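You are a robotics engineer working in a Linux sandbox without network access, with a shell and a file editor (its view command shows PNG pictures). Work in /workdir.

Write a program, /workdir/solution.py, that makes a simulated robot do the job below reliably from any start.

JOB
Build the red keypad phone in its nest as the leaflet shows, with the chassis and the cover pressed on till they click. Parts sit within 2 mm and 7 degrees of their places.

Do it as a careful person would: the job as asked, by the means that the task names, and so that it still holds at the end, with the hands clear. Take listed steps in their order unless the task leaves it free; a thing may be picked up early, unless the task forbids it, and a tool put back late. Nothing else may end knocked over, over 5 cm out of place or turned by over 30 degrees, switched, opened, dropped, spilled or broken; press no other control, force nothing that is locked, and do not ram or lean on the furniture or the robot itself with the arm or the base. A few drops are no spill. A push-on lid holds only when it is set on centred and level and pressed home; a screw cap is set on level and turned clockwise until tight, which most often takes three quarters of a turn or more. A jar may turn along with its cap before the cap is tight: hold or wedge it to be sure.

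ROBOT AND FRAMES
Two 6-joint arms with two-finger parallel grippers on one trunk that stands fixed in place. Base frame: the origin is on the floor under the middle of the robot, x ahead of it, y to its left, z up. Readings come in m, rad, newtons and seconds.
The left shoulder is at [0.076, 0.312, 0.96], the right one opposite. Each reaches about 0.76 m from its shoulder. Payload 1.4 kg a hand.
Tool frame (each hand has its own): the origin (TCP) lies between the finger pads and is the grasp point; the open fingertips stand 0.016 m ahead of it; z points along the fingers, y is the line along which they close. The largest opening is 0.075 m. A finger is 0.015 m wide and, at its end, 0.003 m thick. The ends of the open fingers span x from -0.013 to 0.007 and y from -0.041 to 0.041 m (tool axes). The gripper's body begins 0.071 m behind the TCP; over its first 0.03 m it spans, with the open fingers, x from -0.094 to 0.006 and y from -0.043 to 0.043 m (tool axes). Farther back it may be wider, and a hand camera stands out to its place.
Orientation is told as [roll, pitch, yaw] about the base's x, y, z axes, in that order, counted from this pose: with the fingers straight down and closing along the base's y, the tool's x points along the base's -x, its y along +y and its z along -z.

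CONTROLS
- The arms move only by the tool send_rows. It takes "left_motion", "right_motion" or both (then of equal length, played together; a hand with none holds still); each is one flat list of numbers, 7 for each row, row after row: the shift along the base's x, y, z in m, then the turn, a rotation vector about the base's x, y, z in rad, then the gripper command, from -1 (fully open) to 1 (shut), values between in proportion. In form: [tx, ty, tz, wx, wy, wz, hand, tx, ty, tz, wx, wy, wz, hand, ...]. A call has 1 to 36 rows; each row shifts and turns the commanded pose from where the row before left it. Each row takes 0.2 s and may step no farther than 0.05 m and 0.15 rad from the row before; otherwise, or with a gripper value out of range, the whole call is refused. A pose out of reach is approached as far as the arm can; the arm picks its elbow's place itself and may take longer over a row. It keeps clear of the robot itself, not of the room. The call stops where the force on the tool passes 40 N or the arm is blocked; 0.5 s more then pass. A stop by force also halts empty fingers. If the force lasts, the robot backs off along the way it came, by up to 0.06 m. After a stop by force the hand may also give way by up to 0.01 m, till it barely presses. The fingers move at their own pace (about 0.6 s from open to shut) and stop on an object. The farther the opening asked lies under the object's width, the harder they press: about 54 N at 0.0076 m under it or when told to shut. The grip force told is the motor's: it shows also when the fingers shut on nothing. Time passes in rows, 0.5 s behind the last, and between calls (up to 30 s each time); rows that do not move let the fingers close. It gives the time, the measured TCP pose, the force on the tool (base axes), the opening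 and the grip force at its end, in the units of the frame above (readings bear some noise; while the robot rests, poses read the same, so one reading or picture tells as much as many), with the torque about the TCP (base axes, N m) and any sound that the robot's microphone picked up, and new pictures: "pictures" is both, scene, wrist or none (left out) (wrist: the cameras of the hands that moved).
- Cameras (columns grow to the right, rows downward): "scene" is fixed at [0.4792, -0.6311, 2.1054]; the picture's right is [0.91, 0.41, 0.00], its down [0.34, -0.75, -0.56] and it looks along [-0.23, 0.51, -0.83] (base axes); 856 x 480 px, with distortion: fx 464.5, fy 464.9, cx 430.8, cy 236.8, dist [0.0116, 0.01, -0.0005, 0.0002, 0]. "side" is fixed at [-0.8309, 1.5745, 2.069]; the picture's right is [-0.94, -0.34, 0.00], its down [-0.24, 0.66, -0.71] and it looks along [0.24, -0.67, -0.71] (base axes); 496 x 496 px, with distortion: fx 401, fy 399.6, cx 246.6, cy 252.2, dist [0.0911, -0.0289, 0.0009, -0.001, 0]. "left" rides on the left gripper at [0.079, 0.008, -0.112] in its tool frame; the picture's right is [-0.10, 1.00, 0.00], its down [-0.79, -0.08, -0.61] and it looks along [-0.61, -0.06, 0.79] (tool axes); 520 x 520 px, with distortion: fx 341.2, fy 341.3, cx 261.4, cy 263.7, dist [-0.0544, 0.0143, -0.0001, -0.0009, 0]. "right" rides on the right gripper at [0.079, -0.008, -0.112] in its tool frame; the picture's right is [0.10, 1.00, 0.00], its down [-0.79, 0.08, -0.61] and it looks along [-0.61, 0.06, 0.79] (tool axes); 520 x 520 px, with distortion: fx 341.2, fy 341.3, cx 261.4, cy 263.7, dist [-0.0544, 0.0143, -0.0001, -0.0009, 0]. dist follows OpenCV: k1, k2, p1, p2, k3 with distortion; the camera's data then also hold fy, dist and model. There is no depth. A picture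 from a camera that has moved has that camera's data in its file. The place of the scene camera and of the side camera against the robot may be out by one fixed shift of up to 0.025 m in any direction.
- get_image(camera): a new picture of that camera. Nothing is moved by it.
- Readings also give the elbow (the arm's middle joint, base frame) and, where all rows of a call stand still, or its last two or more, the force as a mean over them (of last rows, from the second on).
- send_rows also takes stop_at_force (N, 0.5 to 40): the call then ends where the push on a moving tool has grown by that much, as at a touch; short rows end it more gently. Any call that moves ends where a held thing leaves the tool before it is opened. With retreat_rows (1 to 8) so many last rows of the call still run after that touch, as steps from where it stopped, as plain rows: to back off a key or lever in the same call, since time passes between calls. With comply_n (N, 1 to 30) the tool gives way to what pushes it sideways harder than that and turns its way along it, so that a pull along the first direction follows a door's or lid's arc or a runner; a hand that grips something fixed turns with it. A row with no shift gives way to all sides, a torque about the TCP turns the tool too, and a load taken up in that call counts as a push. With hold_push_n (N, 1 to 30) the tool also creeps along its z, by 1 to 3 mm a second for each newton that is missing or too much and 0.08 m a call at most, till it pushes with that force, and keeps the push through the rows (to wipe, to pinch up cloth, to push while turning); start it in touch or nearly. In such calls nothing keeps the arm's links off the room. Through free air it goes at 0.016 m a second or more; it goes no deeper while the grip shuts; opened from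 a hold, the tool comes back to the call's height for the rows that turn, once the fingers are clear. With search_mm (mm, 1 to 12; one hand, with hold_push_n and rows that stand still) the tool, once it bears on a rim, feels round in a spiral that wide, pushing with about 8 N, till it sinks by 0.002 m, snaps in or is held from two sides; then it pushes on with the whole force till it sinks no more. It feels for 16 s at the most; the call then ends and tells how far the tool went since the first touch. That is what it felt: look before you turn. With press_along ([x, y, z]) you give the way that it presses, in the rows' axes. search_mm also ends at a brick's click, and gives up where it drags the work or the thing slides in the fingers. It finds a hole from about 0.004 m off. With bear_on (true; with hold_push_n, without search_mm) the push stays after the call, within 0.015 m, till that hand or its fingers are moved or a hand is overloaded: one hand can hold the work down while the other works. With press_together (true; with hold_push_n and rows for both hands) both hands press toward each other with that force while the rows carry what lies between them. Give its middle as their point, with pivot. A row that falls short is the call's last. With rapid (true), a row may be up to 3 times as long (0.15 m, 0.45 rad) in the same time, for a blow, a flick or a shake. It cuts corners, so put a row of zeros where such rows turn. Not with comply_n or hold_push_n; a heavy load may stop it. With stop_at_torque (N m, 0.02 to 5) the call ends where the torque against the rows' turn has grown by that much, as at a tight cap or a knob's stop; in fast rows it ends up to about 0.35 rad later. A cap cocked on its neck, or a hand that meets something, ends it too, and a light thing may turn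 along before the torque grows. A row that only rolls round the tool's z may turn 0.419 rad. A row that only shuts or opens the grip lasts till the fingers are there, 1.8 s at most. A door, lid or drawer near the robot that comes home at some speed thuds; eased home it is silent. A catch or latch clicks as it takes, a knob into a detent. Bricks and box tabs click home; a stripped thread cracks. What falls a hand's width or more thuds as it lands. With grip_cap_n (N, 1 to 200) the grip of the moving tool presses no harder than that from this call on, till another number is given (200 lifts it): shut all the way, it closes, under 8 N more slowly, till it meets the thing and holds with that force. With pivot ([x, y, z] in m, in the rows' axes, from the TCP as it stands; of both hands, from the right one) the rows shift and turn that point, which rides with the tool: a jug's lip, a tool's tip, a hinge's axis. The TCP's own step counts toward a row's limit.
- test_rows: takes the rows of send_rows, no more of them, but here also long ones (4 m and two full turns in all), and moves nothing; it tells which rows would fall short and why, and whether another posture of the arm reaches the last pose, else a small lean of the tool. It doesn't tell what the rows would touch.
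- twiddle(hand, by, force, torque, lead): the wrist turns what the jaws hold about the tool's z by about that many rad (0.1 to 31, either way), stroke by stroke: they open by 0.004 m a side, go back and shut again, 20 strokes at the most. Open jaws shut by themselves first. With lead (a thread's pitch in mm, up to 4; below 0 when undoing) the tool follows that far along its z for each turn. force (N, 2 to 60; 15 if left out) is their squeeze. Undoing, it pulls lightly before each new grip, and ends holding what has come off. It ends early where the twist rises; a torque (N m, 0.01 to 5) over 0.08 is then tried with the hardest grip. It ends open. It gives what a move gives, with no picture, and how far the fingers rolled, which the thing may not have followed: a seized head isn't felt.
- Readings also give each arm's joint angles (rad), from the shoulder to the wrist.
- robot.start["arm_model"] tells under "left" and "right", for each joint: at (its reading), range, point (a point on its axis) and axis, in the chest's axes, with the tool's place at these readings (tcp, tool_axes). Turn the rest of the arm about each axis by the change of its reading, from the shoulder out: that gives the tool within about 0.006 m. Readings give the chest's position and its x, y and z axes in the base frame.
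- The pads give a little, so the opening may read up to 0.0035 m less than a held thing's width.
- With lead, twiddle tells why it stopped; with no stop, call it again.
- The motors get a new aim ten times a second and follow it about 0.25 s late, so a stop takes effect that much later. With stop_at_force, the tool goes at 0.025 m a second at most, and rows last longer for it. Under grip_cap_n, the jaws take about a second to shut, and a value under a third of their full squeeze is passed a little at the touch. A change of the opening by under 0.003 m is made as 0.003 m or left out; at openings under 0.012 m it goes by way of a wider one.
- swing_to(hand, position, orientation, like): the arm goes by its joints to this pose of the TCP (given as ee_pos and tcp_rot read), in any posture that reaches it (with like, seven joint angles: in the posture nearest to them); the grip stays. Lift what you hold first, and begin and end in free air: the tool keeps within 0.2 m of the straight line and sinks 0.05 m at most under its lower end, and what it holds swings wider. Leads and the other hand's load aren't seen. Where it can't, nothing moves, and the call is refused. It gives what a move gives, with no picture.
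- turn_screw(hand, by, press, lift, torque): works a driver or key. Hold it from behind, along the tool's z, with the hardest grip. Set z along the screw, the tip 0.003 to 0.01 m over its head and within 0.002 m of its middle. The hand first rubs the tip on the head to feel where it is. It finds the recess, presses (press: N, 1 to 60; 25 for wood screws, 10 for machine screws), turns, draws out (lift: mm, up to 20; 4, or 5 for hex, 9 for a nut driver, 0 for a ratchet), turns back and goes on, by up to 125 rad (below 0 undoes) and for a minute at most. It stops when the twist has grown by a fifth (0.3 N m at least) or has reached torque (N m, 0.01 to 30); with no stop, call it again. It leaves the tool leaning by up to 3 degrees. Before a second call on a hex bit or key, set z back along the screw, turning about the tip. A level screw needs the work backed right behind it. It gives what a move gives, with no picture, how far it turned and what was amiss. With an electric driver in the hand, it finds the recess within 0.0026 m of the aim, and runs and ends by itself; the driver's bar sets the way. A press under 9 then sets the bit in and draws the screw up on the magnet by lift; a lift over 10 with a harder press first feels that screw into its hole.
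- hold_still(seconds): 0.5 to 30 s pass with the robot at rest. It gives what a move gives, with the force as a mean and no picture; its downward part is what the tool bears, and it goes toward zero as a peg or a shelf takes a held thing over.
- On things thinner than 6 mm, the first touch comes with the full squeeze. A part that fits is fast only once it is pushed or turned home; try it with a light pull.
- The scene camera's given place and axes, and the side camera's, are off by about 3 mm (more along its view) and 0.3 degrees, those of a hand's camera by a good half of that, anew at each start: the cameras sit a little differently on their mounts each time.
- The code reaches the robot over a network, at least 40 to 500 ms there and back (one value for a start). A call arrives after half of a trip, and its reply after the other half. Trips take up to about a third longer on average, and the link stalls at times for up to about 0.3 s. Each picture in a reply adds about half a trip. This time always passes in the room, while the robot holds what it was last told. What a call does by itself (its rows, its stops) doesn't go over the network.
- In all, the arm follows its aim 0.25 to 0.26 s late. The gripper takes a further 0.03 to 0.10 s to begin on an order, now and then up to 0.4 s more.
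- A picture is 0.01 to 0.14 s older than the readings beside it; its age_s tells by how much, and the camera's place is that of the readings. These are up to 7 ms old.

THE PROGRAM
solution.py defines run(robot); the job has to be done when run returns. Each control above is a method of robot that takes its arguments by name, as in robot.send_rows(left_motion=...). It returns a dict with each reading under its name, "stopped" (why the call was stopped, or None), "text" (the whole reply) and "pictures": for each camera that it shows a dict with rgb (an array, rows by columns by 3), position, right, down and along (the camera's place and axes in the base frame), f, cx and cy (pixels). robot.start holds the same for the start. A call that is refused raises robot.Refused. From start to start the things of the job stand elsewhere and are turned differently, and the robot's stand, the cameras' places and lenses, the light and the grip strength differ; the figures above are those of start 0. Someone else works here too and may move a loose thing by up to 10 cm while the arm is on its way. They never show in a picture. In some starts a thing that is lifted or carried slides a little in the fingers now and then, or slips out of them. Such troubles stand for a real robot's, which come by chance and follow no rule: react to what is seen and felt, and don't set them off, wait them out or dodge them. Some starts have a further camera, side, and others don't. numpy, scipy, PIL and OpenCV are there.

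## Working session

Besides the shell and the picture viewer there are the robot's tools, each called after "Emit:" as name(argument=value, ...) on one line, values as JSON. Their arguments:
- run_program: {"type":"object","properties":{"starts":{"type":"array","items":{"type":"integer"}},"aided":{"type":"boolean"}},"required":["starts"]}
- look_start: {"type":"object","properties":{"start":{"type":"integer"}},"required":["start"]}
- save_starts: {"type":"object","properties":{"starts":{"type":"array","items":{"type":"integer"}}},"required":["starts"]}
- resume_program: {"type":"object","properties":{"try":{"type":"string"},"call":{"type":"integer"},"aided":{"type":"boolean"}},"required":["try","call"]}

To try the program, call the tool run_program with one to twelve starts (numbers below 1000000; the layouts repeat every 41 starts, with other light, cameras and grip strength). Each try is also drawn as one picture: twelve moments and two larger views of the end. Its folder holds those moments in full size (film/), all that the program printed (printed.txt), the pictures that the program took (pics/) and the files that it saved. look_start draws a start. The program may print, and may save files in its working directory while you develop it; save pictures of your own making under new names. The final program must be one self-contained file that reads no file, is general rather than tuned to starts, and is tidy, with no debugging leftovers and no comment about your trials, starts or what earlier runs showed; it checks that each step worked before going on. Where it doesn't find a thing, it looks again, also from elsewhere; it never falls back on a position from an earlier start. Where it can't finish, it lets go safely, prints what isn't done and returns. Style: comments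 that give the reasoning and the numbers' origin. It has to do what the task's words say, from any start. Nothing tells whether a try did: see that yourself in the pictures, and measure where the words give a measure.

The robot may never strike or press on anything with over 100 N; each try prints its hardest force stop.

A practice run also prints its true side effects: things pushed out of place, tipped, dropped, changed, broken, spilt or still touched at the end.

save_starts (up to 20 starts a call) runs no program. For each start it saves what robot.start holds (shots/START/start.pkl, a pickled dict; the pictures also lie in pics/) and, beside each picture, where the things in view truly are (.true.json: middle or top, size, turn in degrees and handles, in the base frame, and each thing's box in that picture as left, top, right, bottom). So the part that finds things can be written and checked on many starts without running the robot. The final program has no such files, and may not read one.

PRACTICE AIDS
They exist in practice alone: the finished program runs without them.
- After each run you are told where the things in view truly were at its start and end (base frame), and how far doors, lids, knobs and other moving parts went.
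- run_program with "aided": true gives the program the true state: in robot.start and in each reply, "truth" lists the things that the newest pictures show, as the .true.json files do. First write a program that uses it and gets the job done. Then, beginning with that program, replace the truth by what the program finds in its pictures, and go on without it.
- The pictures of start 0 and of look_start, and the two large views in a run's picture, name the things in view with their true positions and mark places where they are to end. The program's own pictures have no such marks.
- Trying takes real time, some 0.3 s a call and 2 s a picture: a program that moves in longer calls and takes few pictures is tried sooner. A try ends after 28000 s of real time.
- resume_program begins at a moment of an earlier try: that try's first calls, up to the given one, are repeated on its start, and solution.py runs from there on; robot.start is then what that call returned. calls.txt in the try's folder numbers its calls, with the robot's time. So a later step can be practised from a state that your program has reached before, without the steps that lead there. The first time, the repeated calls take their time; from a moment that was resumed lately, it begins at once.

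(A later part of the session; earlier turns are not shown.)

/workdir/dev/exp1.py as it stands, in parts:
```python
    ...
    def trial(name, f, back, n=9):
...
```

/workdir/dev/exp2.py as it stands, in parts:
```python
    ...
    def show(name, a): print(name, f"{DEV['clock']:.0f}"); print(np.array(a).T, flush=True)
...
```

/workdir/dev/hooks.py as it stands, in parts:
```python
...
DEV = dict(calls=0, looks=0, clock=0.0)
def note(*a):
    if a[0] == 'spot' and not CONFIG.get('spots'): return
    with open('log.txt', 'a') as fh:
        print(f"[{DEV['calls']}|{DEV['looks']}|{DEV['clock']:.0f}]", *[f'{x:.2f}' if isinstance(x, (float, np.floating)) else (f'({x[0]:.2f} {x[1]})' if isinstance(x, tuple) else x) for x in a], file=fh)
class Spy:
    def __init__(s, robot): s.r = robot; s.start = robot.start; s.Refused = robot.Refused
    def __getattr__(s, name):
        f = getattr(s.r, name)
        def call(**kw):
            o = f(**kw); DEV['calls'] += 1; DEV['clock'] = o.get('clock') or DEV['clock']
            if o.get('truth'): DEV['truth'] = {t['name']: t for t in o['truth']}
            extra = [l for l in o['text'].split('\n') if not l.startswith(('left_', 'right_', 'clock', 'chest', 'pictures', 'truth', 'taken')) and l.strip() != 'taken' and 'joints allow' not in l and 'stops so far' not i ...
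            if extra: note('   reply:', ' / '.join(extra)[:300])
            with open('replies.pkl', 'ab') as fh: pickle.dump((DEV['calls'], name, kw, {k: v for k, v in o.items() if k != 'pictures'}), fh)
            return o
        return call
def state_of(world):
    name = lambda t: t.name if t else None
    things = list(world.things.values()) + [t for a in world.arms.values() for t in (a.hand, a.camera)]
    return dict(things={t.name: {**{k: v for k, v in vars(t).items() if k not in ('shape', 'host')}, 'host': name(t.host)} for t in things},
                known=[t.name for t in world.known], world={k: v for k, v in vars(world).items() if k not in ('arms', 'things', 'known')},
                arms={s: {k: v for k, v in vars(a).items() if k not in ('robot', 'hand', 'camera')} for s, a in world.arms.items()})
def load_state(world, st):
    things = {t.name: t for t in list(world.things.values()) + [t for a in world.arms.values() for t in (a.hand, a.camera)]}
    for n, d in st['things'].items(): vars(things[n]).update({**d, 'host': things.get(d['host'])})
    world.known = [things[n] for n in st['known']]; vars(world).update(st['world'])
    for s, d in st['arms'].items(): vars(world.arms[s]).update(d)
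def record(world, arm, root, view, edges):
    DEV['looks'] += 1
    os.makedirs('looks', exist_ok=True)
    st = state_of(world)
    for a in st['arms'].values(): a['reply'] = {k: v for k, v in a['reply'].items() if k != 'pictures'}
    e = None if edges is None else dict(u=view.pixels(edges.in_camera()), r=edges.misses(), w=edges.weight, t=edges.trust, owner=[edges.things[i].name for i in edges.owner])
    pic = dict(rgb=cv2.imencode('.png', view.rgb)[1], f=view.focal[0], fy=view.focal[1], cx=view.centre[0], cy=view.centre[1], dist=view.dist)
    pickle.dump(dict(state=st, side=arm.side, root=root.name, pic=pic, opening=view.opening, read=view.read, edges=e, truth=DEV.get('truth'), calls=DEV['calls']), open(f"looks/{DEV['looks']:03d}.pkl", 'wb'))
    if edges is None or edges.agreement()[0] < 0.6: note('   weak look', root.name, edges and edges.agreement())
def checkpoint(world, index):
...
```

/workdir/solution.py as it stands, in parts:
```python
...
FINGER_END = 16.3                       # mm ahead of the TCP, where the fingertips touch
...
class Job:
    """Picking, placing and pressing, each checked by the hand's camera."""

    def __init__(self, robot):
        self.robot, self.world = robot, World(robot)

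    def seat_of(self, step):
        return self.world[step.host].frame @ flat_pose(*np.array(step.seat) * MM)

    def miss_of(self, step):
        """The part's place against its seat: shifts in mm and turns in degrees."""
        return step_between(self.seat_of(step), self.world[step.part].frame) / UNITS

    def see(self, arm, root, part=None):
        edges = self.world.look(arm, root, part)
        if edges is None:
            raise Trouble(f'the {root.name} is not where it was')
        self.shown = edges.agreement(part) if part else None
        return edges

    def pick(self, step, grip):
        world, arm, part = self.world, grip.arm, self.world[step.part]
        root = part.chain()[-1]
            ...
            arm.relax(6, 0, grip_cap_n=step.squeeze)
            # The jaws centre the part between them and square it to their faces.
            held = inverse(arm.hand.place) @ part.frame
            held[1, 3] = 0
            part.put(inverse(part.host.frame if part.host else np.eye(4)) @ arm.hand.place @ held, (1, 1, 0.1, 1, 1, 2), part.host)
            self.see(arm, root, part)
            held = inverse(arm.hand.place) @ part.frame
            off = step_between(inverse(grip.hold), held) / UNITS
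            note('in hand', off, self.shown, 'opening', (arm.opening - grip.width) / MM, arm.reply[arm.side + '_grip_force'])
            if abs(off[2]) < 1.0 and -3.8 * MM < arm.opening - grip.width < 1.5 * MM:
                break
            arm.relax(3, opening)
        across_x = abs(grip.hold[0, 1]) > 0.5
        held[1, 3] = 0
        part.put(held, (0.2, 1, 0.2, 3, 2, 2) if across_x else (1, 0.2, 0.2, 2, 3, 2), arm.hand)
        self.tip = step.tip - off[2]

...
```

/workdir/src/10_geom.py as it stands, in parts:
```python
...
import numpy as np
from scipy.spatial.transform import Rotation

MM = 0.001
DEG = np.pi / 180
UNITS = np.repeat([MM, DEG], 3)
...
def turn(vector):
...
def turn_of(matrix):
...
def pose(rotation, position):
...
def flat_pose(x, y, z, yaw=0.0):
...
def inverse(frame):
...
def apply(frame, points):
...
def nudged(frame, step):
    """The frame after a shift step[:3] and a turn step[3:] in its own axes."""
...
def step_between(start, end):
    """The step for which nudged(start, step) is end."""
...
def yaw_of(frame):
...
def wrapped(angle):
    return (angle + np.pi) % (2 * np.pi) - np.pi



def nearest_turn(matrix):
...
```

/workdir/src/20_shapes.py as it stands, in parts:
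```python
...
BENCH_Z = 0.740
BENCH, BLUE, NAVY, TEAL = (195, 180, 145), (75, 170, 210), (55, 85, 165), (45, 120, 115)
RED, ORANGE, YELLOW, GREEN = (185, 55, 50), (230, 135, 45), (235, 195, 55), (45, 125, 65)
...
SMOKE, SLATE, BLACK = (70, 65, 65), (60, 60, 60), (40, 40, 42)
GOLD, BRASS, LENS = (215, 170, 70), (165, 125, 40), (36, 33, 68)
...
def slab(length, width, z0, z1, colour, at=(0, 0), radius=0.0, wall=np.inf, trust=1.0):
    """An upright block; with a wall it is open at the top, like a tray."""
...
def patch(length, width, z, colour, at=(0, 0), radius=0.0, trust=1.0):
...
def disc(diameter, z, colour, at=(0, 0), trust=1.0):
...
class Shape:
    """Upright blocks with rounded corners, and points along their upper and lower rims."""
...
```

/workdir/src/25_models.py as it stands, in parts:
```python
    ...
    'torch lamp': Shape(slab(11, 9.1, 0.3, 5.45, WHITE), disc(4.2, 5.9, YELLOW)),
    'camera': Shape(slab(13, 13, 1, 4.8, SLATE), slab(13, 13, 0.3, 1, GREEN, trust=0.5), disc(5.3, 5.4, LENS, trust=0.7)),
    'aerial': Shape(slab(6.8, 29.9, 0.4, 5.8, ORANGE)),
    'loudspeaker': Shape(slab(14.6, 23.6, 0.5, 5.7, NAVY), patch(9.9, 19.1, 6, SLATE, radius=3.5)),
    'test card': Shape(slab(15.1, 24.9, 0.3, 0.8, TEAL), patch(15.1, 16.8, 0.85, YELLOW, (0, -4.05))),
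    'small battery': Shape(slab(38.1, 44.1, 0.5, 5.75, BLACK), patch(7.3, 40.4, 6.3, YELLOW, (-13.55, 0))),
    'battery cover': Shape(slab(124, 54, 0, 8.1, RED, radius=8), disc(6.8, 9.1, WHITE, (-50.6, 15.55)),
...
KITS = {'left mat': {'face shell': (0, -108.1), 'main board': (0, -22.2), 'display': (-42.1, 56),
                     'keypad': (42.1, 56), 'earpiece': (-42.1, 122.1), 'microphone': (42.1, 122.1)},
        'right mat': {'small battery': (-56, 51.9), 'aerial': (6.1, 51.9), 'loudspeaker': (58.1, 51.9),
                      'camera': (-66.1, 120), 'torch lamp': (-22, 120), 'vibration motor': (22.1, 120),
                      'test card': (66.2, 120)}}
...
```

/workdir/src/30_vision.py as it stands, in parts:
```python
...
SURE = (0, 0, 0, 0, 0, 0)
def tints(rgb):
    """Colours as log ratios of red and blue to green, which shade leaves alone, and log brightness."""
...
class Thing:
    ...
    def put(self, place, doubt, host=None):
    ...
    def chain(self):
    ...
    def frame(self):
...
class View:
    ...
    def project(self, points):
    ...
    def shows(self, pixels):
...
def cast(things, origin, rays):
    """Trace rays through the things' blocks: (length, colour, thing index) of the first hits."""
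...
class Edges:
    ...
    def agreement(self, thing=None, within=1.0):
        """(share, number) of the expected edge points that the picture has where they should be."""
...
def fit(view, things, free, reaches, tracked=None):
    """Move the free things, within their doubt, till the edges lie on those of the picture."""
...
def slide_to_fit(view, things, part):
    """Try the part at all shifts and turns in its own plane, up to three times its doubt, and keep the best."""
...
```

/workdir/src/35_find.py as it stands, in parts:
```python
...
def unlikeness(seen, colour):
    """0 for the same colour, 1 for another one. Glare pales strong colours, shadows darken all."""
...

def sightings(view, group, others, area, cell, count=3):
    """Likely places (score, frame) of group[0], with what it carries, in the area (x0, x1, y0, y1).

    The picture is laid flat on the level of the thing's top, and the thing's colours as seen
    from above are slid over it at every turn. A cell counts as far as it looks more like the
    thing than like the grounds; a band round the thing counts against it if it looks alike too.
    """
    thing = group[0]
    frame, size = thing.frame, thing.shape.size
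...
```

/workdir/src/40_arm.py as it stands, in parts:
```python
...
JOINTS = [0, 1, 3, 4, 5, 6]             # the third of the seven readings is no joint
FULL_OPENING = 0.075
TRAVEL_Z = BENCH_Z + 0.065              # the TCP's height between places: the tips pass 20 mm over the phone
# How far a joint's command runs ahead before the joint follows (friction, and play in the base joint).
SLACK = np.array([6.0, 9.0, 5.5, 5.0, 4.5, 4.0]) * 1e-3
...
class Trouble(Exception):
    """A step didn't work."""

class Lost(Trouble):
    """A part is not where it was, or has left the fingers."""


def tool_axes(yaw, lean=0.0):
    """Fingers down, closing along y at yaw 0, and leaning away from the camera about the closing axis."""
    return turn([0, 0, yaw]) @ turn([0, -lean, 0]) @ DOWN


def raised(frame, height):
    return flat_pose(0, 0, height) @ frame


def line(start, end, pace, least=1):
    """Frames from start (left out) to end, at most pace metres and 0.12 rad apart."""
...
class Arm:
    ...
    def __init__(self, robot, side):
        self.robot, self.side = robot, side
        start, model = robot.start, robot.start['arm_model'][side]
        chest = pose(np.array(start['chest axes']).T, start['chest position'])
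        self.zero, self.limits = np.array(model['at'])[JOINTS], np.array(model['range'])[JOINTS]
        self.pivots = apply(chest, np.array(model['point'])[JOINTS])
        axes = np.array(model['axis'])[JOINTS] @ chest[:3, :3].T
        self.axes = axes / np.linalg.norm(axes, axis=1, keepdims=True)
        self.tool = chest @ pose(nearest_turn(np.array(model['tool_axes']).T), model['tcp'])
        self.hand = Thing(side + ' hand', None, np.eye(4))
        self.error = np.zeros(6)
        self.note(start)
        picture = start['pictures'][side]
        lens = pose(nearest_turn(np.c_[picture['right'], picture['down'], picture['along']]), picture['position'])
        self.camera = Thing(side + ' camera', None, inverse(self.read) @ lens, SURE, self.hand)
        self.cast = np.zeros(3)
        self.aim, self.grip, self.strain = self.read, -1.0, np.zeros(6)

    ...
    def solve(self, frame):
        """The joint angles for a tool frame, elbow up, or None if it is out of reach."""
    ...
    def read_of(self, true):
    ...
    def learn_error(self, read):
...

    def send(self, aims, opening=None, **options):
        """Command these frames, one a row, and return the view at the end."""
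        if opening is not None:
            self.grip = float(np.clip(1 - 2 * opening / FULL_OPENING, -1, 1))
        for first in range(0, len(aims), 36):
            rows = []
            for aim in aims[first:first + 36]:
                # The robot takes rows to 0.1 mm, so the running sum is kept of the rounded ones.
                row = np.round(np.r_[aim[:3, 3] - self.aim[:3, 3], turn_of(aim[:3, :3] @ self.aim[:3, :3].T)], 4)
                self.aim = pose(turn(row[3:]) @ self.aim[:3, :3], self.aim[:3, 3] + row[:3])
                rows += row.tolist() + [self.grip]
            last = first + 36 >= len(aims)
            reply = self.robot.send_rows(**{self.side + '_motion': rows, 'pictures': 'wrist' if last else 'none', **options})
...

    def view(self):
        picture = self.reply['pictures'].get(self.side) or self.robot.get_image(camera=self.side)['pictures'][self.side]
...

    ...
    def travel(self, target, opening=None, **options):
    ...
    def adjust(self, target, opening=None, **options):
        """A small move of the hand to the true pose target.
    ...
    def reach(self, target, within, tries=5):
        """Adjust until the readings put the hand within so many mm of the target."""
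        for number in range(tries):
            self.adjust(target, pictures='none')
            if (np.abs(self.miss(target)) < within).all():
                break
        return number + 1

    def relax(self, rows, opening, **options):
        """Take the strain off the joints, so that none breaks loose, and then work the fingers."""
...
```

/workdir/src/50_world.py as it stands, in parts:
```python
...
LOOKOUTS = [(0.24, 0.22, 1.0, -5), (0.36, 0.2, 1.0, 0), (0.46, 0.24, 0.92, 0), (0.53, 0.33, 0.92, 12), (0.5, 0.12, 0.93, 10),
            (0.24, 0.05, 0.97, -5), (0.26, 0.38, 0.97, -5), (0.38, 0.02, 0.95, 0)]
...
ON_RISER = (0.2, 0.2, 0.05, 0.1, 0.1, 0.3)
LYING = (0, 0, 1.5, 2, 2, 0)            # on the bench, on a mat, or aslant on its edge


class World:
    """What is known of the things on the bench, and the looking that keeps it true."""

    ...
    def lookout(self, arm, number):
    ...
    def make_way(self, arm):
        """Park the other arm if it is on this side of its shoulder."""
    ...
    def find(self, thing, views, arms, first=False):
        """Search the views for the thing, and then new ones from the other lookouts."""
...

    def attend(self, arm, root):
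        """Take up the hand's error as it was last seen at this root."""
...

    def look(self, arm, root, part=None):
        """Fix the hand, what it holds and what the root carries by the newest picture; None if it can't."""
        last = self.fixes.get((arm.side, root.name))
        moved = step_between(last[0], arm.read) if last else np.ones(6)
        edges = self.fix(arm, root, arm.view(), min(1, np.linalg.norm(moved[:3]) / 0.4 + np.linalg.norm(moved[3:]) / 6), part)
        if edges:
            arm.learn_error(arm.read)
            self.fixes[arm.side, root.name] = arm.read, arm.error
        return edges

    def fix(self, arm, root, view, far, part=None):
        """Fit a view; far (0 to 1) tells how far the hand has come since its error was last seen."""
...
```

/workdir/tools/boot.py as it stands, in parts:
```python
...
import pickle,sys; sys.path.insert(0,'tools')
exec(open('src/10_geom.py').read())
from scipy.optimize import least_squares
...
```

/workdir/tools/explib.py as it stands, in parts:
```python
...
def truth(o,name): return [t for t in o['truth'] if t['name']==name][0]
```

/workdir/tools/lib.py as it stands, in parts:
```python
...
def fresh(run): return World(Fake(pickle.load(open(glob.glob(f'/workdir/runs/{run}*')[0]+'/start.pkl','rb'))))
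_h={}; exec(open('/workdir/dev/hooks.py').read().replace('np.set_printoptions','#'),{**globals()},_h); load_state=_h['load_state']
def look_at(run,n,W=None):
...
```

```bash
cd /workdir; cp -r src /tmp/src_before_v2; python - <<'E'
p='src/25_models.py'; s=open(p).read()
s=s.replace("""Shape(slab(13, 13, 1, 4.8, SLATE), slab(13, 13, 0.3, 1, GREEN, trust=0.5), disc(5.3, 5.4, LENS, trust=0.7)),""","""Shape(slab(13, 13, 0.4, 4.85, SLATE), disc(5.7, 5.4, LENS, trust=0.6)),""")
s=s.replace("patch(9.9, 19.1, 6, SLATE, radius=3.5)","patch(9.7, 19, 6.2, SLATE, radius=3.5)").replace("patch(7.3, 40.4, 6.3, YELLOW","patch(7.3, 40.4, 6.1, YELLOW")
s=s.replace("Shape(slab(15.1, 24.9, 0.3, 0.8, TEAL), patch(15.1, 16.8, 0.85, YELLOW, (0, -4.05)))","Shape(slab(15.2, 24.85, 0.3, 0.8, TEAL), patch(15.2, 16.75, 0.85, YELLOW, (0, -4.05)))")
open(p,'w').write(s)

p='src/10_geom.py'; s=open(p).read()
s=s.replace("from scipy.spatial.transform","from scipy.optimize import linprog\nfrom scipy.spatial.transform")
s=s.replace("""    return (angle + np.pi) % (2 * np.pi) - np.pi


""","""    return (angle + np.pi) % (2 * np.pi) - np.pi

""")
open(p,'w').write(s)

p='src/35_find.py'; s=open(p).read()
s=s.replace('''def sightings(view''','''def top_grid(part, count, share=1.0):
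    """A grid of points over this share of a part's top, in its own frame."""
    steps = np.linspace(-share / 2, share / 2, count)
    x, y = np.meshgrid(steps * part.shape.size[0], steps * part.shape.size[1])
    return np.c_[x.ravel(), y.ravel(), np.full(count * count, part.shape.high[0, 2])]


def resemblance(view, things, part):
    """How far (0 to 1) the picture has the part's colours where it should show them."""
    spots, eye = apply(part.frame, top_grid(part, 15, 0.85)), view.camera.frame[:3, 3]
    _, colours, owner = cast(things, eye, spots - eye)
    pixels = view.project(spots)
    mine = (owner == things.index(part)) & view.shows(pixels)
    seen = tints(view.colours(pixels[None]).clip(0))[0] - view.cast
    return 1 - unlikeness(seen, colours)[mine].mean() if mine.sum() > 10 else 0.0


def heights(things, points):
    """The height of the topmost surface over each point of the bench."""
    above = np.r_[points[:, :2].mean(0), 50]
    rays = np.c_[points[:, :2], np.full(len(points), BENCH_Z)] - above
    return above[2] + rays[:, 2] * cast(things, above, rays)[0]


def rested(things, part, frame):
    """How the part lies when it is let down on the things at this frame's x, y and turn."""
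    level = flat_pose(*frame[:2, 3], 0, yaw_of(frame))
    grid = top_grid(part, 15, 0.95) * [1, 1, 0]
    # Its underside is the plane that is lowest at its middle of all those that clear the things.
    z, *slope = linprog([1, 0, 0], -np.c_[np.ones(len(grid)), grid[:, :2]], -heights(things, apply(level, grid)),
                        bounds=[(None, None), (-1, 1), (-1, 1)]).x
    return level @ pose(turn(np.arctan([slope[1], -slope[0], 0])), [0, 0, z])


def sightings(view''')
open(p,'w').write(s)

p='src/40_arm.py'; s=open(p).read()
s=s.replace('''class Lost(Trouble):
    """A part is not where it was, or has left the fingers."""
''','''class Lost(Trouble):
    """A thing is not where it was, or has left the fingers."""

    def __init__(self, thing):
        super().__init__(f'the {thing.name} is not where it was')
        self.thing = thing
''')
s=s.replace('''def raised(frame''','''def fingertip(axes):
    """From the TCP to where the shut fingers first touch a level top: their flat end, or its edge."""
    ends = np.array([[6, 0, FINGER_END], [-6.3, 0, FINGER_END]]) * MM @ axes.T
    return ends[ends[:, 2] < ends[:, 2].min() + 0.7 * MM].mean(0)


def raised(frame''')
s=s.replace("FULL_OPENING = 0.075\n","FULL_OPENING = 0.075\nFINGER_END = 16.3                       # mm ahead of the TCP, where the fingertips touch\n")
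s=s.replace("""np.zeros(6)

    def forward""","""np.zeros(6)
        self.load, self.load_width = None, 0.0

    def forward""")
old=s[s.index("    def send(self"):s.index("    def view(self)")]
new='''    def rows(self, aims):
        """The rows that lead through these frames, and the frame that they end at."""
        rows, end = [], self.aim
        for aim in aims:
            # The robot takes rows to 0.1 mm, so the running sum is kept of the rounded ones.
            row = np.round(np.r_[aim[:3, 3] - end[:3, 3], turn_of(aim[:3, :3] @ end[:3, :3].T)], 4)
            end = pose(turn(row[3:]) @ end[:3, :3], end[:3, 3] + row[:3])
            rows += row.tolist() + [self.grip]
        return {self.side + '_motion': rows}, end

    def send(self, aims, opening=None, **options):
        """Command these frames, one a row, and return the last reply."""
        if opening is not None:
            self.grip = float(np.clip(1 - 2 * opening / FULL_OPENING, -1, 1))
        for first in range(0, len(aims), 36):
            rows, end = self.rows(aims[first:first + 36])
            reply = self.robot.send_rows(**{**rows, 'pictures': 'wrist' if first + 36 >= len(aims) else 'none', **options})
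            self.note(reply)
            halted = reply['stopped'] or 'out of reach' in reply['text']
            self.aim, self.strain = (self.read, np.zeros(6)) if halted else (end, self.strain)
            # The pads give by up to 3.5 mm; an opening narrower than that has nothing in it.
            if self.load and ('left the tool' in reply['text'] or self.opening < self.load_width - 4 * MM):
                part, self.load = self.load, None
                part.put(part.frame, SURE)
                raise Lost(part)
            if halted:
                break
        return reply

    def clears_body(self, *targets):
        """Whether the robot lets the arm go to these true poses, and 8 mm nearer to its trunk."""
        aims, joints = [], self.solve(self.aim)
        for target in targets:
            inward = target[:3, 3] * [-1, -1, 0]
            end = self.solve(self.read_of(flat_pose(*0.008 * inward / np.linalg.norm(inward)) @ target))
            if joints is None or end is None:
                return False
            aims += [self.forward(joints + (end - joints) * share)[0] for share in (1 / 3, 2 / 3, 1)]
            joints = end
        return 'body' not in self.robot.test_rows(**self.rows(aims)[0])['text']

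'''
s=s.replace(old,new)
s=s.replace('''        for number in range(tries):
            self.adjust(target, pictures='none')
            if (np.abs(self.miss(target)) < within).all():
                break
        return number + 1
''','''        for _ in range(tries):
            self.adjust(target, pictures='none')
            if (np.abs(self.miss(target)) < within).all():
                break

    def shove(self, target, tries=5):
        """Slide the hand, which bears lightly on something, to the target's x and y, or till it sinks.

        Friction holds it at first; each try adds what is missing to the command, till it gives.
        """
        level = self.hand.place[2, 3]
        for _ in range(tries):
            self.adjust(raised(target, self.hand.place[2, 3] - 0.3 * MM - target[2, 3]), pictures='none')
            if self.hand.place[2, 3] < level - 1.2 * MM or np.abs(self.miss(target)[:2]).max() < 0.35:
                break

    def rise(self, height, **options):
        return self.adjust(raised(self.hand.place, height), **options)
''')
open(p,'w').write(s)

p='src/50_world.py'; s=open(p).read()
s=s.replace('''    def attend(self''','''    def refind(self, arm, part):
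        """Search round its last place for a part that has slipped or been moved, and then all over."""
        last = part.frame
        self.known = [thing for thing in self.known if thing is not part]
        heading = np.arctan2(*(last[:2, 3] - arm.pivots[0, :2])[::-1])
        # From this height the smallest part is some 15 px long and the view covers 9 cm to each side.
        height = 0.09 + 0.8 * part.shape.size.max()
        for ahead, aside, swing in SEARCH:
            middle = apply(flat_pose(*last[:2, 3], BENCH_Z, heading), [ahead, aside, 0])
            frames = [pose(axes, middle - axes[:, 2] * height)
                      for axes in (tool_axes(heading + swing * DEG, lean * DEG) for lean in (0, 15, -15, 30, 45))]
            frames = [frame for frame in frames if arm.room(frame, 0.3) > 0.05]
            if frames:
                arm.travel(frames[0], FULL_OPENING)
                if self.make_out(arm, part, last, middle, 0.12):
                    return
        for number in range(len(LOOKOUTS)):
            for arm in self.arms.values():
                self.make_way(arm)
                self.lookout(arm, number)
                if self.make_out(arm, part, last, arm.hand.place[:3, 3], 0.2):
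                    return
        raise Trouble(f'the {part.name} is not to be seen')

    def nearest_root(self, point):
        def distance(root):
            beyond = np.abs(apply(inverse(root.frame), point)[:2]) - root.shape.size[:2] / 2
            return np.linalg.norm(np.maximum(beyond, 0))

        root = min((self[name] for name in ('nest', *KITS)), key=distance)
        return root, distance(root)

    def make_out(self, arm, part, last, middle, span):
        """Seek the part in the newest picture, lying on whatever is there; False if it doesn't show."""
        view, others = arm.view(), self.known
        self.fix(arm, self.nearest_root(middle)[0], view, 0.6)
        eye, top = arm.camera.frame[:3, 3], [0, 0, part.shape.high[0, 2]]
        part.put(flat_pose(0, 0, BENCH_Z + 0.007), SURE)
        area = np.repeat(middle[:2], 2) + [-span, span, -span, span]
        cell = np.clip(np.hypot(*part.shape.size[:2]) / 45, 1 * MM, 5 * MM)
        best = None
        for score, seen in sightings(view, [part], others, area, cell, 4):
            ray = apply(seen, top) - eye
            for quarter in range(4):
                place = seen @ flat_pose(0, 0, 0, quarter * np.pi / 2)
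                for _ in range(3):
                    # The part is where the ray to its top meets the height that it would lie at.
                    place = rested(others, part, place)
                    place[:3, 3] += eye + ray * (apply(place, top)[2] - eye[2]) / ray[2] - apply(place, top)
                for reaches in ((8, 6, 4, 3), (3.01, 2)):
                    part.put(place, FALLEN)
                    edges = fit(view, others + [part], [part], reaches, [part])
                    place = rested(others, part, part.place)
                share = edges.agreement()[0] if edges else 0
                alike = resemblance(view, others + [part], part)
                # A part that looks the same both ways round has most likely kept its turn.
                merit = share * alike * (1 + 0.06 * np.cos(yaw_of(part.place) - yaw_of(last)))
                note('make out', part.name, score, part.place[:3, 3] / MM, yaw_of(part.place) / DEG, share, alike)
                if share > 0.45 and alike > 0.35 and (best is None or merit > best[0]):
                    best = merit, part.place
        if best is not None:
            root, distance = self.nearest_root(best[1][:3, 3])
            if part.shape.size.max() > 0.1 and distance > 0:
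                part.put(best[1], LYING)
            else:
                part.put(inverse(root.frame) @ best[1], FALLEN, root)
            self.known = others + [part]
        record(self, arm, part, view, None)
        return best is not None

    def attend(self''')
s=s.replace("""
class World:""","""FALLEN = (3, 3, 1, 5, 5, 8)
# Where a lost part is sought from: metres ahead and aside of its last place, and the hand's turn.
SEARCH = [(0, 0, 0), (0.07, 0, 0), (-0.07, 0, 0), (0, 0.08, 50), (0, -0.08, -50), (0, 0, 80), (0, 0, -80)]


class World:""").replace("its edge\n\nFALLEN","its edge\nFALLEN")
s=s.replace('''    def look(self, arm, root, part=None):
        """Fix the hand, what it holds and what the root carries by the newest picture; None if it can't."""
''','''    def look(self, arm, root, part=None):
        """Fix the hand, what it holds and what the root carries by the newest picture."""
''').replace('''        if edges:
            arm.learn_error(arm.read)
            self.fixes[arm.side, root.name] = arm.read, arm.error
        return edges
''','''        if edges is None:
            self.fixes.pop((arm.side, root.name), None)
            raise Lost(root)
        arm.learn_error(arm.read)
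        self.fixes[arm.side, root.name] = arm.read, arm.error
        return edges
''')
open(p,'w').write(s)
E
cat > src/60_plan.py <<'E'


# ---------------------------------------------------------------- planning

Step = namedtuple('Step', 'part host seat wall tip across squeeze')
# The leaflet's steps in order. seat: the part's place in its host (mm). wall: how high the walls
# or pins that guide it stand over the seat. tip: the fingertips' height over its underside, chosen
# to clear these walls. across: the axes along which the fingers have room beside it. squeeze: in N.
STEPS = [
    Step('face shell', 'nest', (0, 0, 7.6), 3.8, 1.0, 'y', 20),
    Step('microphone', 'face shell', (53.7, 0, 1.7), 2.3, 2.3, 'xy', 15),
    Step('earpiece', 'face shell', (-53.1, 0, 1.7), 2.3, 2.3, 'xy', 15),
    Step('keypad', 'face shell', (23.8, 0, 1.7), 2.3, 2.3, 'y', 15),
    Step('display', 'face shell', (-23.5, 0, 1.7), 2.3, 2.3, 'y', 15),
    Step('main board', 'face shell', (0, 0, 6.3), 3, -1.0, 'y', 15),
    Step('chassis', 'face shell', (0, 0, 4.5), 4, 2.0, 'y', 25),
    Step('vibration motor', 'chassis', (-17.8, 0, 7.05), 3, 2.6, 'y', 15),
    Step('torch lamp', 'chassis', (-50.8, 15.6, 7.05), 3, 2.8, 'xy', 15),
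    Step('camera', 'chassis', (-50.8, -8, 7.05), 3, 2.8, 'x', 15),
    Step('aerial', 'chassis', (53.4, 0, 7.05), 3, 2.8, 'xy', 15),
    Step('loudspeaker', 'chassis', (-33, 0, 7.05), 3, 2.8, 'y', 15),
    Step('test card', 'chassis', (-2.7, 0, 10.2), 1.8, -1.2, 'x', 5),
    Step('small battery', 'chassis', (28, 0, 7.05), 3, 2.8, 'y', 20),
    Step('battery cover', 'chassis', (0, 0, 7.9), 3, 2.0, 'y', 25),
]
CLICKING = ('chassis', 'battery cover')
LEANS = (0, 5, -5, 10, -10, 15, 20, -20, 25, 30, 35, 40)
DETOUR_COST = 1.5                       # as much as a lean of 18 degrees
Grip = namedtuple('Grip', 'arm hold width yaw lean')


def hold_on(shape, yaw, lean, tip):
    """The hand's frame in a part's frame, with the fingers' patch of contact at the part's middle."""
    x, z = (values.ravel() for values in np.meshgrid(np.arange(-20, 6.1, 0.2), np.arange(FINGER_END, 0, -0.2)))
    # The inner face of a finger: a straight front edge, a flat end and a slanting back edge.
    face = np.c_[x, 0 * x, z][x > -6.3 - 0.73 * (FINGER_END - z)] * MM
    axes = tool_axes(yaw, lean)
    face = face @ axes.T
    lift = tip - face[:, 2].min()
    touching = (face[:, 2] + lift >= 0) & (face[:, 2] + lift <= shape.high[0, 2])
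    return pose(axes, [*-face[touching, :2].mean(0), lift])


def grips_on(shape, arms, across, tip):
    """All the ways to hold a part; at yaw 0 the fingers close along its y."""
    return [Grip(arm, hold_on(shape, yaw * DEG, lean * DEG, tip * MM), shape.size[int(yaw % 180 == 0)], yaw, lean)
            for lean in LEANS for yaw in (0, 90, 180, 270) for arm in arms
            if 'xy'[yaw % 180 == 0] in across and shape.size[int(yaw % 180 == 0)] < FULL_OPENING - 0.01]


def awkwardness(grip, *places):
    """How poor a grip is for a part at these places: a lean narrows both the hold and the view."""
    room = 1
    for place in places:
        end = place @ grip.hold
        room = min(room, grip.arm.room(end))
        if room < 0.07 or grip.arm.room(raised(end, TRAVEL_Z + 0.005 - end[2, 3]), 0.4) < 0.07:
            return np.inf
    return (grip.lean / 15) ** 2 + 0.1 / room


def ranked(grips, *places):
    """The grips that reach all the places, as (cost, grip), best first."""
    costs = [(awkwardness(grip, *places), grip) for grip in grips]
    return sorted((entry for entry in costs if entry[0] < np.inf), key=lambda entry: entry[0])


def allowed(grip, *places):
    return grip.arm.clears_body(*[place @ grip.hold for place in places])


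def crowding(world, part, grip):
    """How far (mm) other things stand up beside the part where the open fingers must go."""
    along, across = np.meshgrid(np.linspace(-7, 7, 6) * MM, grip.width / 2 + np.linspace(1, 8, 5) * MM)
    spots = np.c_[np.tile(along.ravel(), 2), np.r_[across.ravel(), -across.ravel()], np.zeros(2 * along.size)]
    spots = apply(part.frame @ flat_pose(0, 0, 0, grip.yaw * DEG), spots)
    others = [thing for thing in world.known if thing is not part]
    return max(0, (heights(others, spots) - spots[:, 2]).max() / MM)


def stages(world, part):
    """For twelve turns of the part, the place nearest to the nest's front with room for it and the fingers."""
    length, width = sorted(part.shape.size[:2])[::-1]
    spine = np.linspace(-0.5, 0.5, 5)[:, None] * (length - width) * np.eye(3)[part.shape.size[:2].argmax()]
    spots = np.stack(np.meshgrid(np.arange(0.25, 0.55, 0.01), np.arange(-0.4, 0.4, 0.01), BENCH_Z), -1).reshape(-1, 3)
    spots = spots[np.linalg.norm(spots - world['nest'].frame[:3, 3] + [0.07, 0, 0], axis=1).argsort()]
    for yaw in np.arange(12) * 30 * DEG:
        points = spots[:, None] + apply(flat_pose(0, 0, 0, yaw), spine)
        clear = np.ones(len(spots), bool)
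        for thing in world.known:
            if thing is not part:
                beyond = np.abs(apply(inverse(thing.frame), points)[..., :2]) - thing.shape.size[:2] / 2
                clear &= np.linalg.norm(np.maximum(beyond, 0), axis=2).min(1) > width / 2 + 0.02
        if clear.any():
            yield flat_pose(*spots[clear.argmax()], yaw)


def plan(world, step, seat, failed):
    """The grip for the part where it lies, and where to put it down for a better one (None: straight to its seat).

    failed lists the grips (side, yaw, lean) that have been tried in vain at this place.
    """
    part, arms = world[step.part], world.arms.values()
    fitting = ranked(grips_on(part.shape, arms, step.across, step.tip), seat)
    options = [(cost, grip, None, None) for cost, grip in ranked([grip for _, grip in fitting], part.frame, seat)]
    # What is thin can't be taken up from the bench again. Anything else goes by the bench if that
    # gives a better grip, or if it has fallen: there it lies flat and at a known height.
    if step.tip > 0 and fitting:
        fallen = part.doubt[2] > 0.5 * MM and part.host is not None
        options *= not fallen
        fetching = sorted(((0.15 * cost + crowding(world, part, grip), grip) for cost, grip
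                           in ranked(grips_on(part.shape, arms, 'xy', 0.5), part.frame)), key=lambda entry: entry[0])[:8]
        for stage in stages(world, part):
            way = np.linalg.norm((stage - seat)[:2, 3])
            for later_cost, later in ranked([grip for _, grip in fitting[:4]], stage, seat)[:2]:
                options += [(DETOUR_COST + cost + 0.15 * awkwardness(grip, stage) + later_cost + 2 * way, grip, stage, later)
                            for cost, grip in fetching]
    for cost, grip, stage, later in sorted(options, key=lambda option: option[0] + 2 * failed.count(name_of(option[1])))[:40]:
        if cost < np.inf and (allowed(grip, part.frame, seat) if stage is None
                              else allowed(grip, part.frame, stage) and allowed(later, stage, seat)):
            return grip, stage
    raise Trouble(f'no hand reaches the {part.name}')


def name_of(grip):
    return grip.arm.side, grip.yaw, grip.lean
E
cat > src/70_job.py <<'E'


# ----------------------------------------------------------------- the job

SEATED = (0.3, 0.3, 0, 0, 0, 0.4)       # a part has some play in its seat, and so has the phone in the nest
PECKS = 6
CLICK_PUSH = 34                         # N: push fits take up to 30 N, and the robot stops itself at 40


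class Job:
    """Picking, placing and pressing, each checked by the hand's camera."""

    def __init__(self, robot):
        self.world = World(robot)

    def seat_of(self, step):
        return self.world[step.host].frame @ flat_pose(*np.array(step.seat) * MM)

    def miss_of(self, step):
        """The part's place against its seat: shifts in mm and turns in degrees."""
        return step_between(self.seat_of(step), self.world[step.part].frame) / UNITS

    def pick(self, step, grip, exact):
        """Take the part; if exact, only at the grip's height."""
        world, arm, part = self.world, grip.arm, self.world[step.part]
        root = part.chain()[-1]

        def look():
            edges = world.look(arm, root, part)
            share, alike = edges.agreement(part)[0], resemblance(edges.view, world.known, part)
            note('pick ', arm.miss(part.frame @ grip.hold), edges.agreement(part), alike)
            if share < 0.3 or share * alike < 0.12:
                raise Lost(part)

        world.make_way(arm)
        world.attend(arm, root)
        opening = min(grip.width + 0.012, FULL_OPENING)
        arm.travel(raised(part.frame @ grip.hold, 0.025), opening)
        look()
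        arm.adjust(raised(part.frame @ grip.hold, part.shape.high[0, 2] + 0.002))
        look()
        for attempt in range(4):
            # Where the height matters little, the fingertips go down till they meet the ground.
            depth = 0 if exact else (1.5 + 2 * attempt) * MM
            for _ in range(3):
                arm.reach(raised(part.frame @ grip.hold, -depth), (1.2, 1.5, 0.5), 5 if exact else 3)
                look()
                if (np.abs(arm.miss(part.frame @ grip.hold)) < (1.6, 2.2, 0.7 if exact else 9)).all():
                    break
            if (np.abs(arm.miss(part.frame @ grip.hold)) > 4).any() and exact:
                break
            arm.relax(6, 0, grip_cap_n=step.squeeze)
            # The jaws centre the part between them.
            held = inverse(arm.hand.place) @ part.frame
            held[1, 3] = 0
            ground = part.host.frame if part.host else np.eye(4)
            part.put(inverse(ground) @ arm.hand.place @ held, np.maximum(part.doubt / UNITS, (1, 1, 0.1, 1, 1, 2)), part.host)
            edges = world.look(arm, root, part)
            held = inverse(arm.hand.place) @ part.frame
            off = step_between(inverse(grip.hold), held) / UNITS
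            note('held ', off, edges.agreement(part), 'opening', (arm.opening - grip.width) / MM, arm.reply[arm.side + '_grip_force'])
            if -3.8 * MM < arm.opening - grip.width < 2 * MM and (abs(off[2]) < 1.0 + 0.2 * attempt or not exact):
                held[1, 3] = 0
                part.put(held, (0.2, 1, 0.2, 3, 2, 2) if grip.yaw % 180 else (1, 0.2, 0.2, 2, 3, 2), arm.hand)
                arm.load, arm.load_width = part, arm.opening
                return
            part.doubt[2] = min(part.doubt[2], 0.1 * MM) if exact else part.doubt[2]
            arm.relax(3, opening, pictures='none')
        raise Trouble(f'the fingers get no hold on the {part.name}')

    def let_go(self, arm, place, doubt, host):
        """Open the fingers a little, rise clear, and open them further for a free view."""
        part, arm.load = arm.load, None
        part.put(inverse(host.frame) @ place, doubt, host)
        arm.relax(3, arm.load_width + 0.0055, pictures='none')
        arm.rise(0.016, pictures='none')
        arm.send([arm.aim] * 2, min(arm.load_width + 0.03, FULL_OPENING))

    def set_down(self, arm, stage):
        """Leave the held part on the bench by the nest, for another grip."""
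        world, part, nest = self.world, arm.load, self.world['nest']
        world.attend(arm, nest)
        arm.travel(raised(stage, 0.018) @ inverse(part.place))
        world.look(arm, nest, part)
        for _ in range(3):
            arm.adjust(raised(stage, -0.003) @ inverse(part.place))
            world.look(arm, nest, part)
            note('stage', step_between(stage, part.frame) / UNITS)
            if part.frame[2, 3] < BENCH_Z + 1.5 * MM:
                break
        self.let_go(arm, flat_pose(*part.frame[:2, 3], BENCH_Z, yaw_of(part.frame)), (2, 2, 0.3, 0.3, 0.3, 5), nest)
        edges = world.look(arm, nest, part)
        note('staged', step_between(part.expected, part.place) / UNITS, edges.agreement(part))
        part.put(part.place, (1.5, 1.5, 0.1, 0.1, 0.1, 3), nest)

    def insert(self, step, arm):
        """Lower the held part into its seat and let go.

        The soft arm comes down up to 1 mm off its aim, and a pocket has 0.6 mm of play. So a part
        that lands on the wall is slid toward the middle, and if it doesn't sink, lifted and lowered anew.
        """
        world, part, nest = self.world, arm.load, self.world['nest']

        def goal(height):
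            return raised(self.seat_of(step), height * MM) @ inverse(part.place)

        def look(word):
            edges = world.look(arm, nest, part)
            note(word, self.miss_of(step), 'slid', step_between(part.expected, part.place) / UNITS, edges.agreement(part), truth(part))
            return self.miss_of(step)

        def is_in(miss):
            # If it rests true to its seat yet high, the fingertips are on the wall and it will drop in.
            aside = np.abs(miss[:2]).max()
            turned = abs(miss[5]) * DEG * part.shape.size.max() / 2 / MM
            return (miss[2] < step.wall / 2 + 0.2 and aside < 1.4) or (aside + turned / 2 < 0.45 and miss[2] < step.wall + 2)

        world.attend(arm, nest)
        arm.travel(goal(18))
        look('over ')
        for _ in range(PECKS):
            for _ in range(3):
                arm.reach(goal(step.wall + 2.5 - min(step.tip, 0)), (0.6, 0.6, 1.0), 4)
                if np.abs(look('hover')[:2]).max() < 1.2:
                    break
            arm.adjust(goal(-1))
            miss = look('down ')
            for _ in range(2):
                if not is_in(miss) and np.abs(miss[:2]).max() < 2.5:
                    arm.shove(goal(0))
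                    miss = look('slide')
            if is_in(miss):
                break
        self.let_go(arm, raised(part.frame, -miss[2] * MM), (1, 1, 0.1, 0.1, 0.1, 2), world[step.host])

    def is_seated(self, step, arm):
        """Tell by the newest picture whether the part lies flat in its seat or aslant on one of the walls."""
        world, part = self.world, self.world[step.part]
        view, seat = world.look(arm, world['nest'], part).view, flat_pose(*np.array(step.seat) * MM)
        size, wall = part.shape.size[:2], step.wall * MM
        ways = [seat] + [nudged(seat, np.r_[MM * np.array(side), wall / 2, np.arcsin(wall / size[::-1] * [side[1], -side[0]]), 0])
                         for side in ((1, 0), (-1, 0), (0, 1), (0, -1))]
        trials = []
        for number, way in enumerate(ways):
            part.put(way, (1, 1, 0.3, *(1.2 * MM / size[::-1] / DEG), 3), part.host)
            slide_to_fit(view, world.known, part)
            edges = fit(view, world.known, [part], (3.01, 2.5, 2), [part])
            # Most parts do lie flat, so a slant has to fit clearly better.
            trials.append((edges.agreement(part, 0.7)[0] + 0.08 * (number == 0) if edges else 0, part.place))
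        share, place = max(trials, key=lambda trial: trial[0])
        part.put(place, (1.5, 1.5, 0.7, 3, 3, 4), part.host)
        miss, alike = self.miss_of(step), resemblance(view, world.known, part)
        lift = np.abs(np.sin(miss[[4, 3]] * DEG)) * size
        note('rest ', miss, 'lift', lift / MM, np.array([trial[0] for trial in trials]) * 10, alike, truth(part))
        if share < 0.3 or share * alike < 0.12:
            raise Lost(part)
        # A fit's tilt is good to about 0.4 degrees.
        if (lift > wall / 2 + 0.4 * DEG * size).any() or np.abs(miss[:2]).max() > 1.6 or abs(miss[5]) > 6:
            return False
        part.put(seat @ flat_pose(*miss[:2] * MM, 0, miss[5] * DEG), SEATED, part.host)
        return True

    def touch(self, arm, axes, point):
        """Shut the fingers and set their tips lightly on a point; returns the hand's pose for it."""
        nest = self.world['nest']
        spot = inverse(nest.frame) @ pose(axes, point - fingertip(axes))
        arm.travel(raised(nest.frame @ spot, 0.014), 0, grip_cap_n=20, pictures='none')
        arm.send([arm.aim] * 4)
        self.world.look(arm, nest)
        arm.reach(raised(nest.frame @ spot, 0.003), (1.2, 1.2, 1.5))
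        arm.adjust(raised(nest.frame @ spot, -0.002), pictures='none')
        note('touch', arm.miss(nest.frame @ spot))
        return nest.frame @ spot

    def nudge(self, step, grip):
        """Draw a part that lies aslant on a wall downhill with a fingertip, till the far walls stop it.

        Only the fingertips' edge touches it, on its low side: their flat end would level it again.
        """
        arm, part, seat = grip.arm, self.world[step.part], self.seat_of(step)
        miss = self.miss_of(step)
        downhill = np.array([miss[4], -miss[3]]) * DEG * part.shape.size[:2] / (step.wall * MM) - miss[:2] / 2
        downhill /= np.abs(downhill).max()
        point = apply(part.frame, [*downhill * part.shape.size[:2] * (0.1, 0.17), part.shape.high[0, 2]])
        leans = [seat[:3, :3] @ tool_axes(grip.yaw * DEG, lean * DEG) for lean in (15, -15, 25, 35)]
        axes = max(leans, key=lambda axes: min(0.15, arm.room(pose(axes, point - fingertip(axes)))))
        self.touch(arm, axes, point)
        way = seat[:3, :2] @ downhill * (np.abs(miss[:2]).max() + 1.5) * MM
        start = arm.hand.place
        arm.shove(flat_pose(*way) @ arm.hand.place, 6)
        note('nudge', downhill, step_between(seat, seat @ pose(np.eye(3), (arm.hand.place - start)[:3, 3] @ seat[:3, :3]))[:3] / MM, truth(part))
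        arm.rise(0.018, pictures='none')
        arm.travel(raised(seat @ grip.hold, 0.016), min(grip.width + 0.03, FULL_OPENING), pictures='none')
        arm.send([arm.aim] * 2)

    def press(self, step, grip):
        """Press the middle of a part with the shut fingertips, harder and harder, till it clicks."""
        arm, part = grip.arm, self.world[step.part]
        for along in (-2.7, -30, 30):
            self.touch(arm, (part.frame @ grip.hold)[:3, :3], apply(part.frame, [along * MM, 0, part.shape.size[2]]))
            start, push, clicked = arm.aim, 0, False
            while not clicked and push < CLICK_PUSH and start[2, 3] - arm.aim[2, 3] < 0.14:
                # The arm gives about 2 mm for each newton, so these steps come up to the push from below.
                deeper = raised(arm.aim, -np.clip((CLICK_PUSH + 1 - push) * 1.5 * MM, 0.004, 0.016))
                reply = arm.send(line(arm.aim, deeper, 0.008) + [deeper] * 2, pictures='none')
                clicked = any(sound in reply['text'] for sound in ('snap', 'click'))
                push = np.inf if reply['stopped'] else reply[arm.side + '_force'][2]
                note('push ', push, (start - arm.aim)[2, 3] / MM)
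            arm.send(line(arm.aim, raised(start, 0.025), 0.02), pictures='none')
            arm.strain = np.zeros(6)
            if clicked:
                arm.send([arm.aim] * 3, FULL_OPENING)
                part.put(raised(part.place, -0.7 * MM), (0.5, 0.5, 0.5, 0, 0, 0.5), part.host)
                self.world.look(arm, self.world['nest'], part)
                note('pressed', self.miss_of(step), truth(part))
                part.put(part.place, SURE, part.host)
                return
        raise Trouble(f'the {part.name} does not click')

    def fit_part(self, step, failed):
        """One try at bringing a part from where it lies into its seat; True if it lies there afterwards."""
        self.grip, stage = plan(self.world, step, self.seat_of(step), failed)
        grip = self.grip
        note('grip', *name_of(grip), 'direct' if stage is None else 'staged')
        failed.append(name_of(grip))
        self.pick(step, grip, exact=stage is None)
        failed.clear()
        if stage is not None:
            self.set_down(grip.arm, stage)
            return False
        self.insert(step, grip.arm)
        # A thin part can't be taken out again, so nudging is all that can be done for it.
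        for _ in range(2 if step.tip > 0 else 8):
            if self.is_seated(step, grip.arm):
                return True
            self.nudge(step, grip)
        return self.is_seated(step, grip.arm)

    def recover(self, step, trouble):
        """Get the hand clear and empty, and find again what was lost."""
        world, arm = self.world, self.grip.arm
        note('TROUBLE', trouble, truth(world[step.part]))
        if arm.load:
            self.set_down(arm, min(stages(world, arm.load), key=lambda stage: awkwardness(self.grip, stage)))
        arm.rise(0.02, pictures='none')
        if isinstance(trouble, Lost) and trouble.thing.name in KITS:
            world.find(trouble.thing, [], [arm])
        if isinstance(trouble, Lost) and trouble.thing is world[step.part]:
            world.refind(arm, trouble.thing)

    def assemble(self, step):
        failed, self.grip = [], None
        for _ in range(10):
            try:
                if self.fit_part(step, failed):
                    break
            except Trouble as trouble:
                if self.grip is None:
                    raise
                self.recover(step, trouble)
        else:
            raise Trouble(f'the {step.part} does not go into its seat')
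        if step.part in CLICKING:
            self.press(step, self.grip)
E
python - <<'E'
p='/workdir/dev/hooks.py'; s=open(p).read()
s=s.replace("class Spy:","""def truth(part):
    t = DEV.get('truth', {}).get(part.name)
    return '' if not t else f"T[{t['centre'][0]*1000:.0f} {t['centre'][1]*1000:.0f} {t['foot_top_z'][0]*1000-740:.0f} y{t['yaw']:.0f} t{t.get('tilt', 0)}]"
class Spy:""")
s=s.replace("if o.get('truth'): DEV['truth'] = {t['name']: t for t in o['truth']}","if o.get('truth') and o.get('pictures'): DEV['truth'] = {t['name']: t for t in o['truth']}")
s=s.replace("and 'stops so far' not in l]","and 'stops so far' not in l and 'every row is in' not in l]")
s=s.replace("arms={s: {k: v for k, v in vars(a).items() if k not in ('robot', 'hand', 'camera')}","arms={s: {k: (name(v) if k == 'load' else v) for k, v in vars(a).items() if k not in ('robot', 'hand', 'camera')}")
s=s.replace("vars(world.arms[s]).update(d)","vars(world.arms[s]).update({**d, 'load': things.get(d.get('load'))})")
s=s.replace("if edges is None or edges.agreement()[0] < 0.6:","if edges is None or edges.agreement()[0] < 0.5:")
s=s.replace("if a[0] == 'spot' and not","if a[0] in ('spot',) and not")
open(p,'w').write(s)
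E
./build.sh "resume=('021_start45',12)"; grep -n "CONFIG" src/*.py
```

```text
(no output)
```

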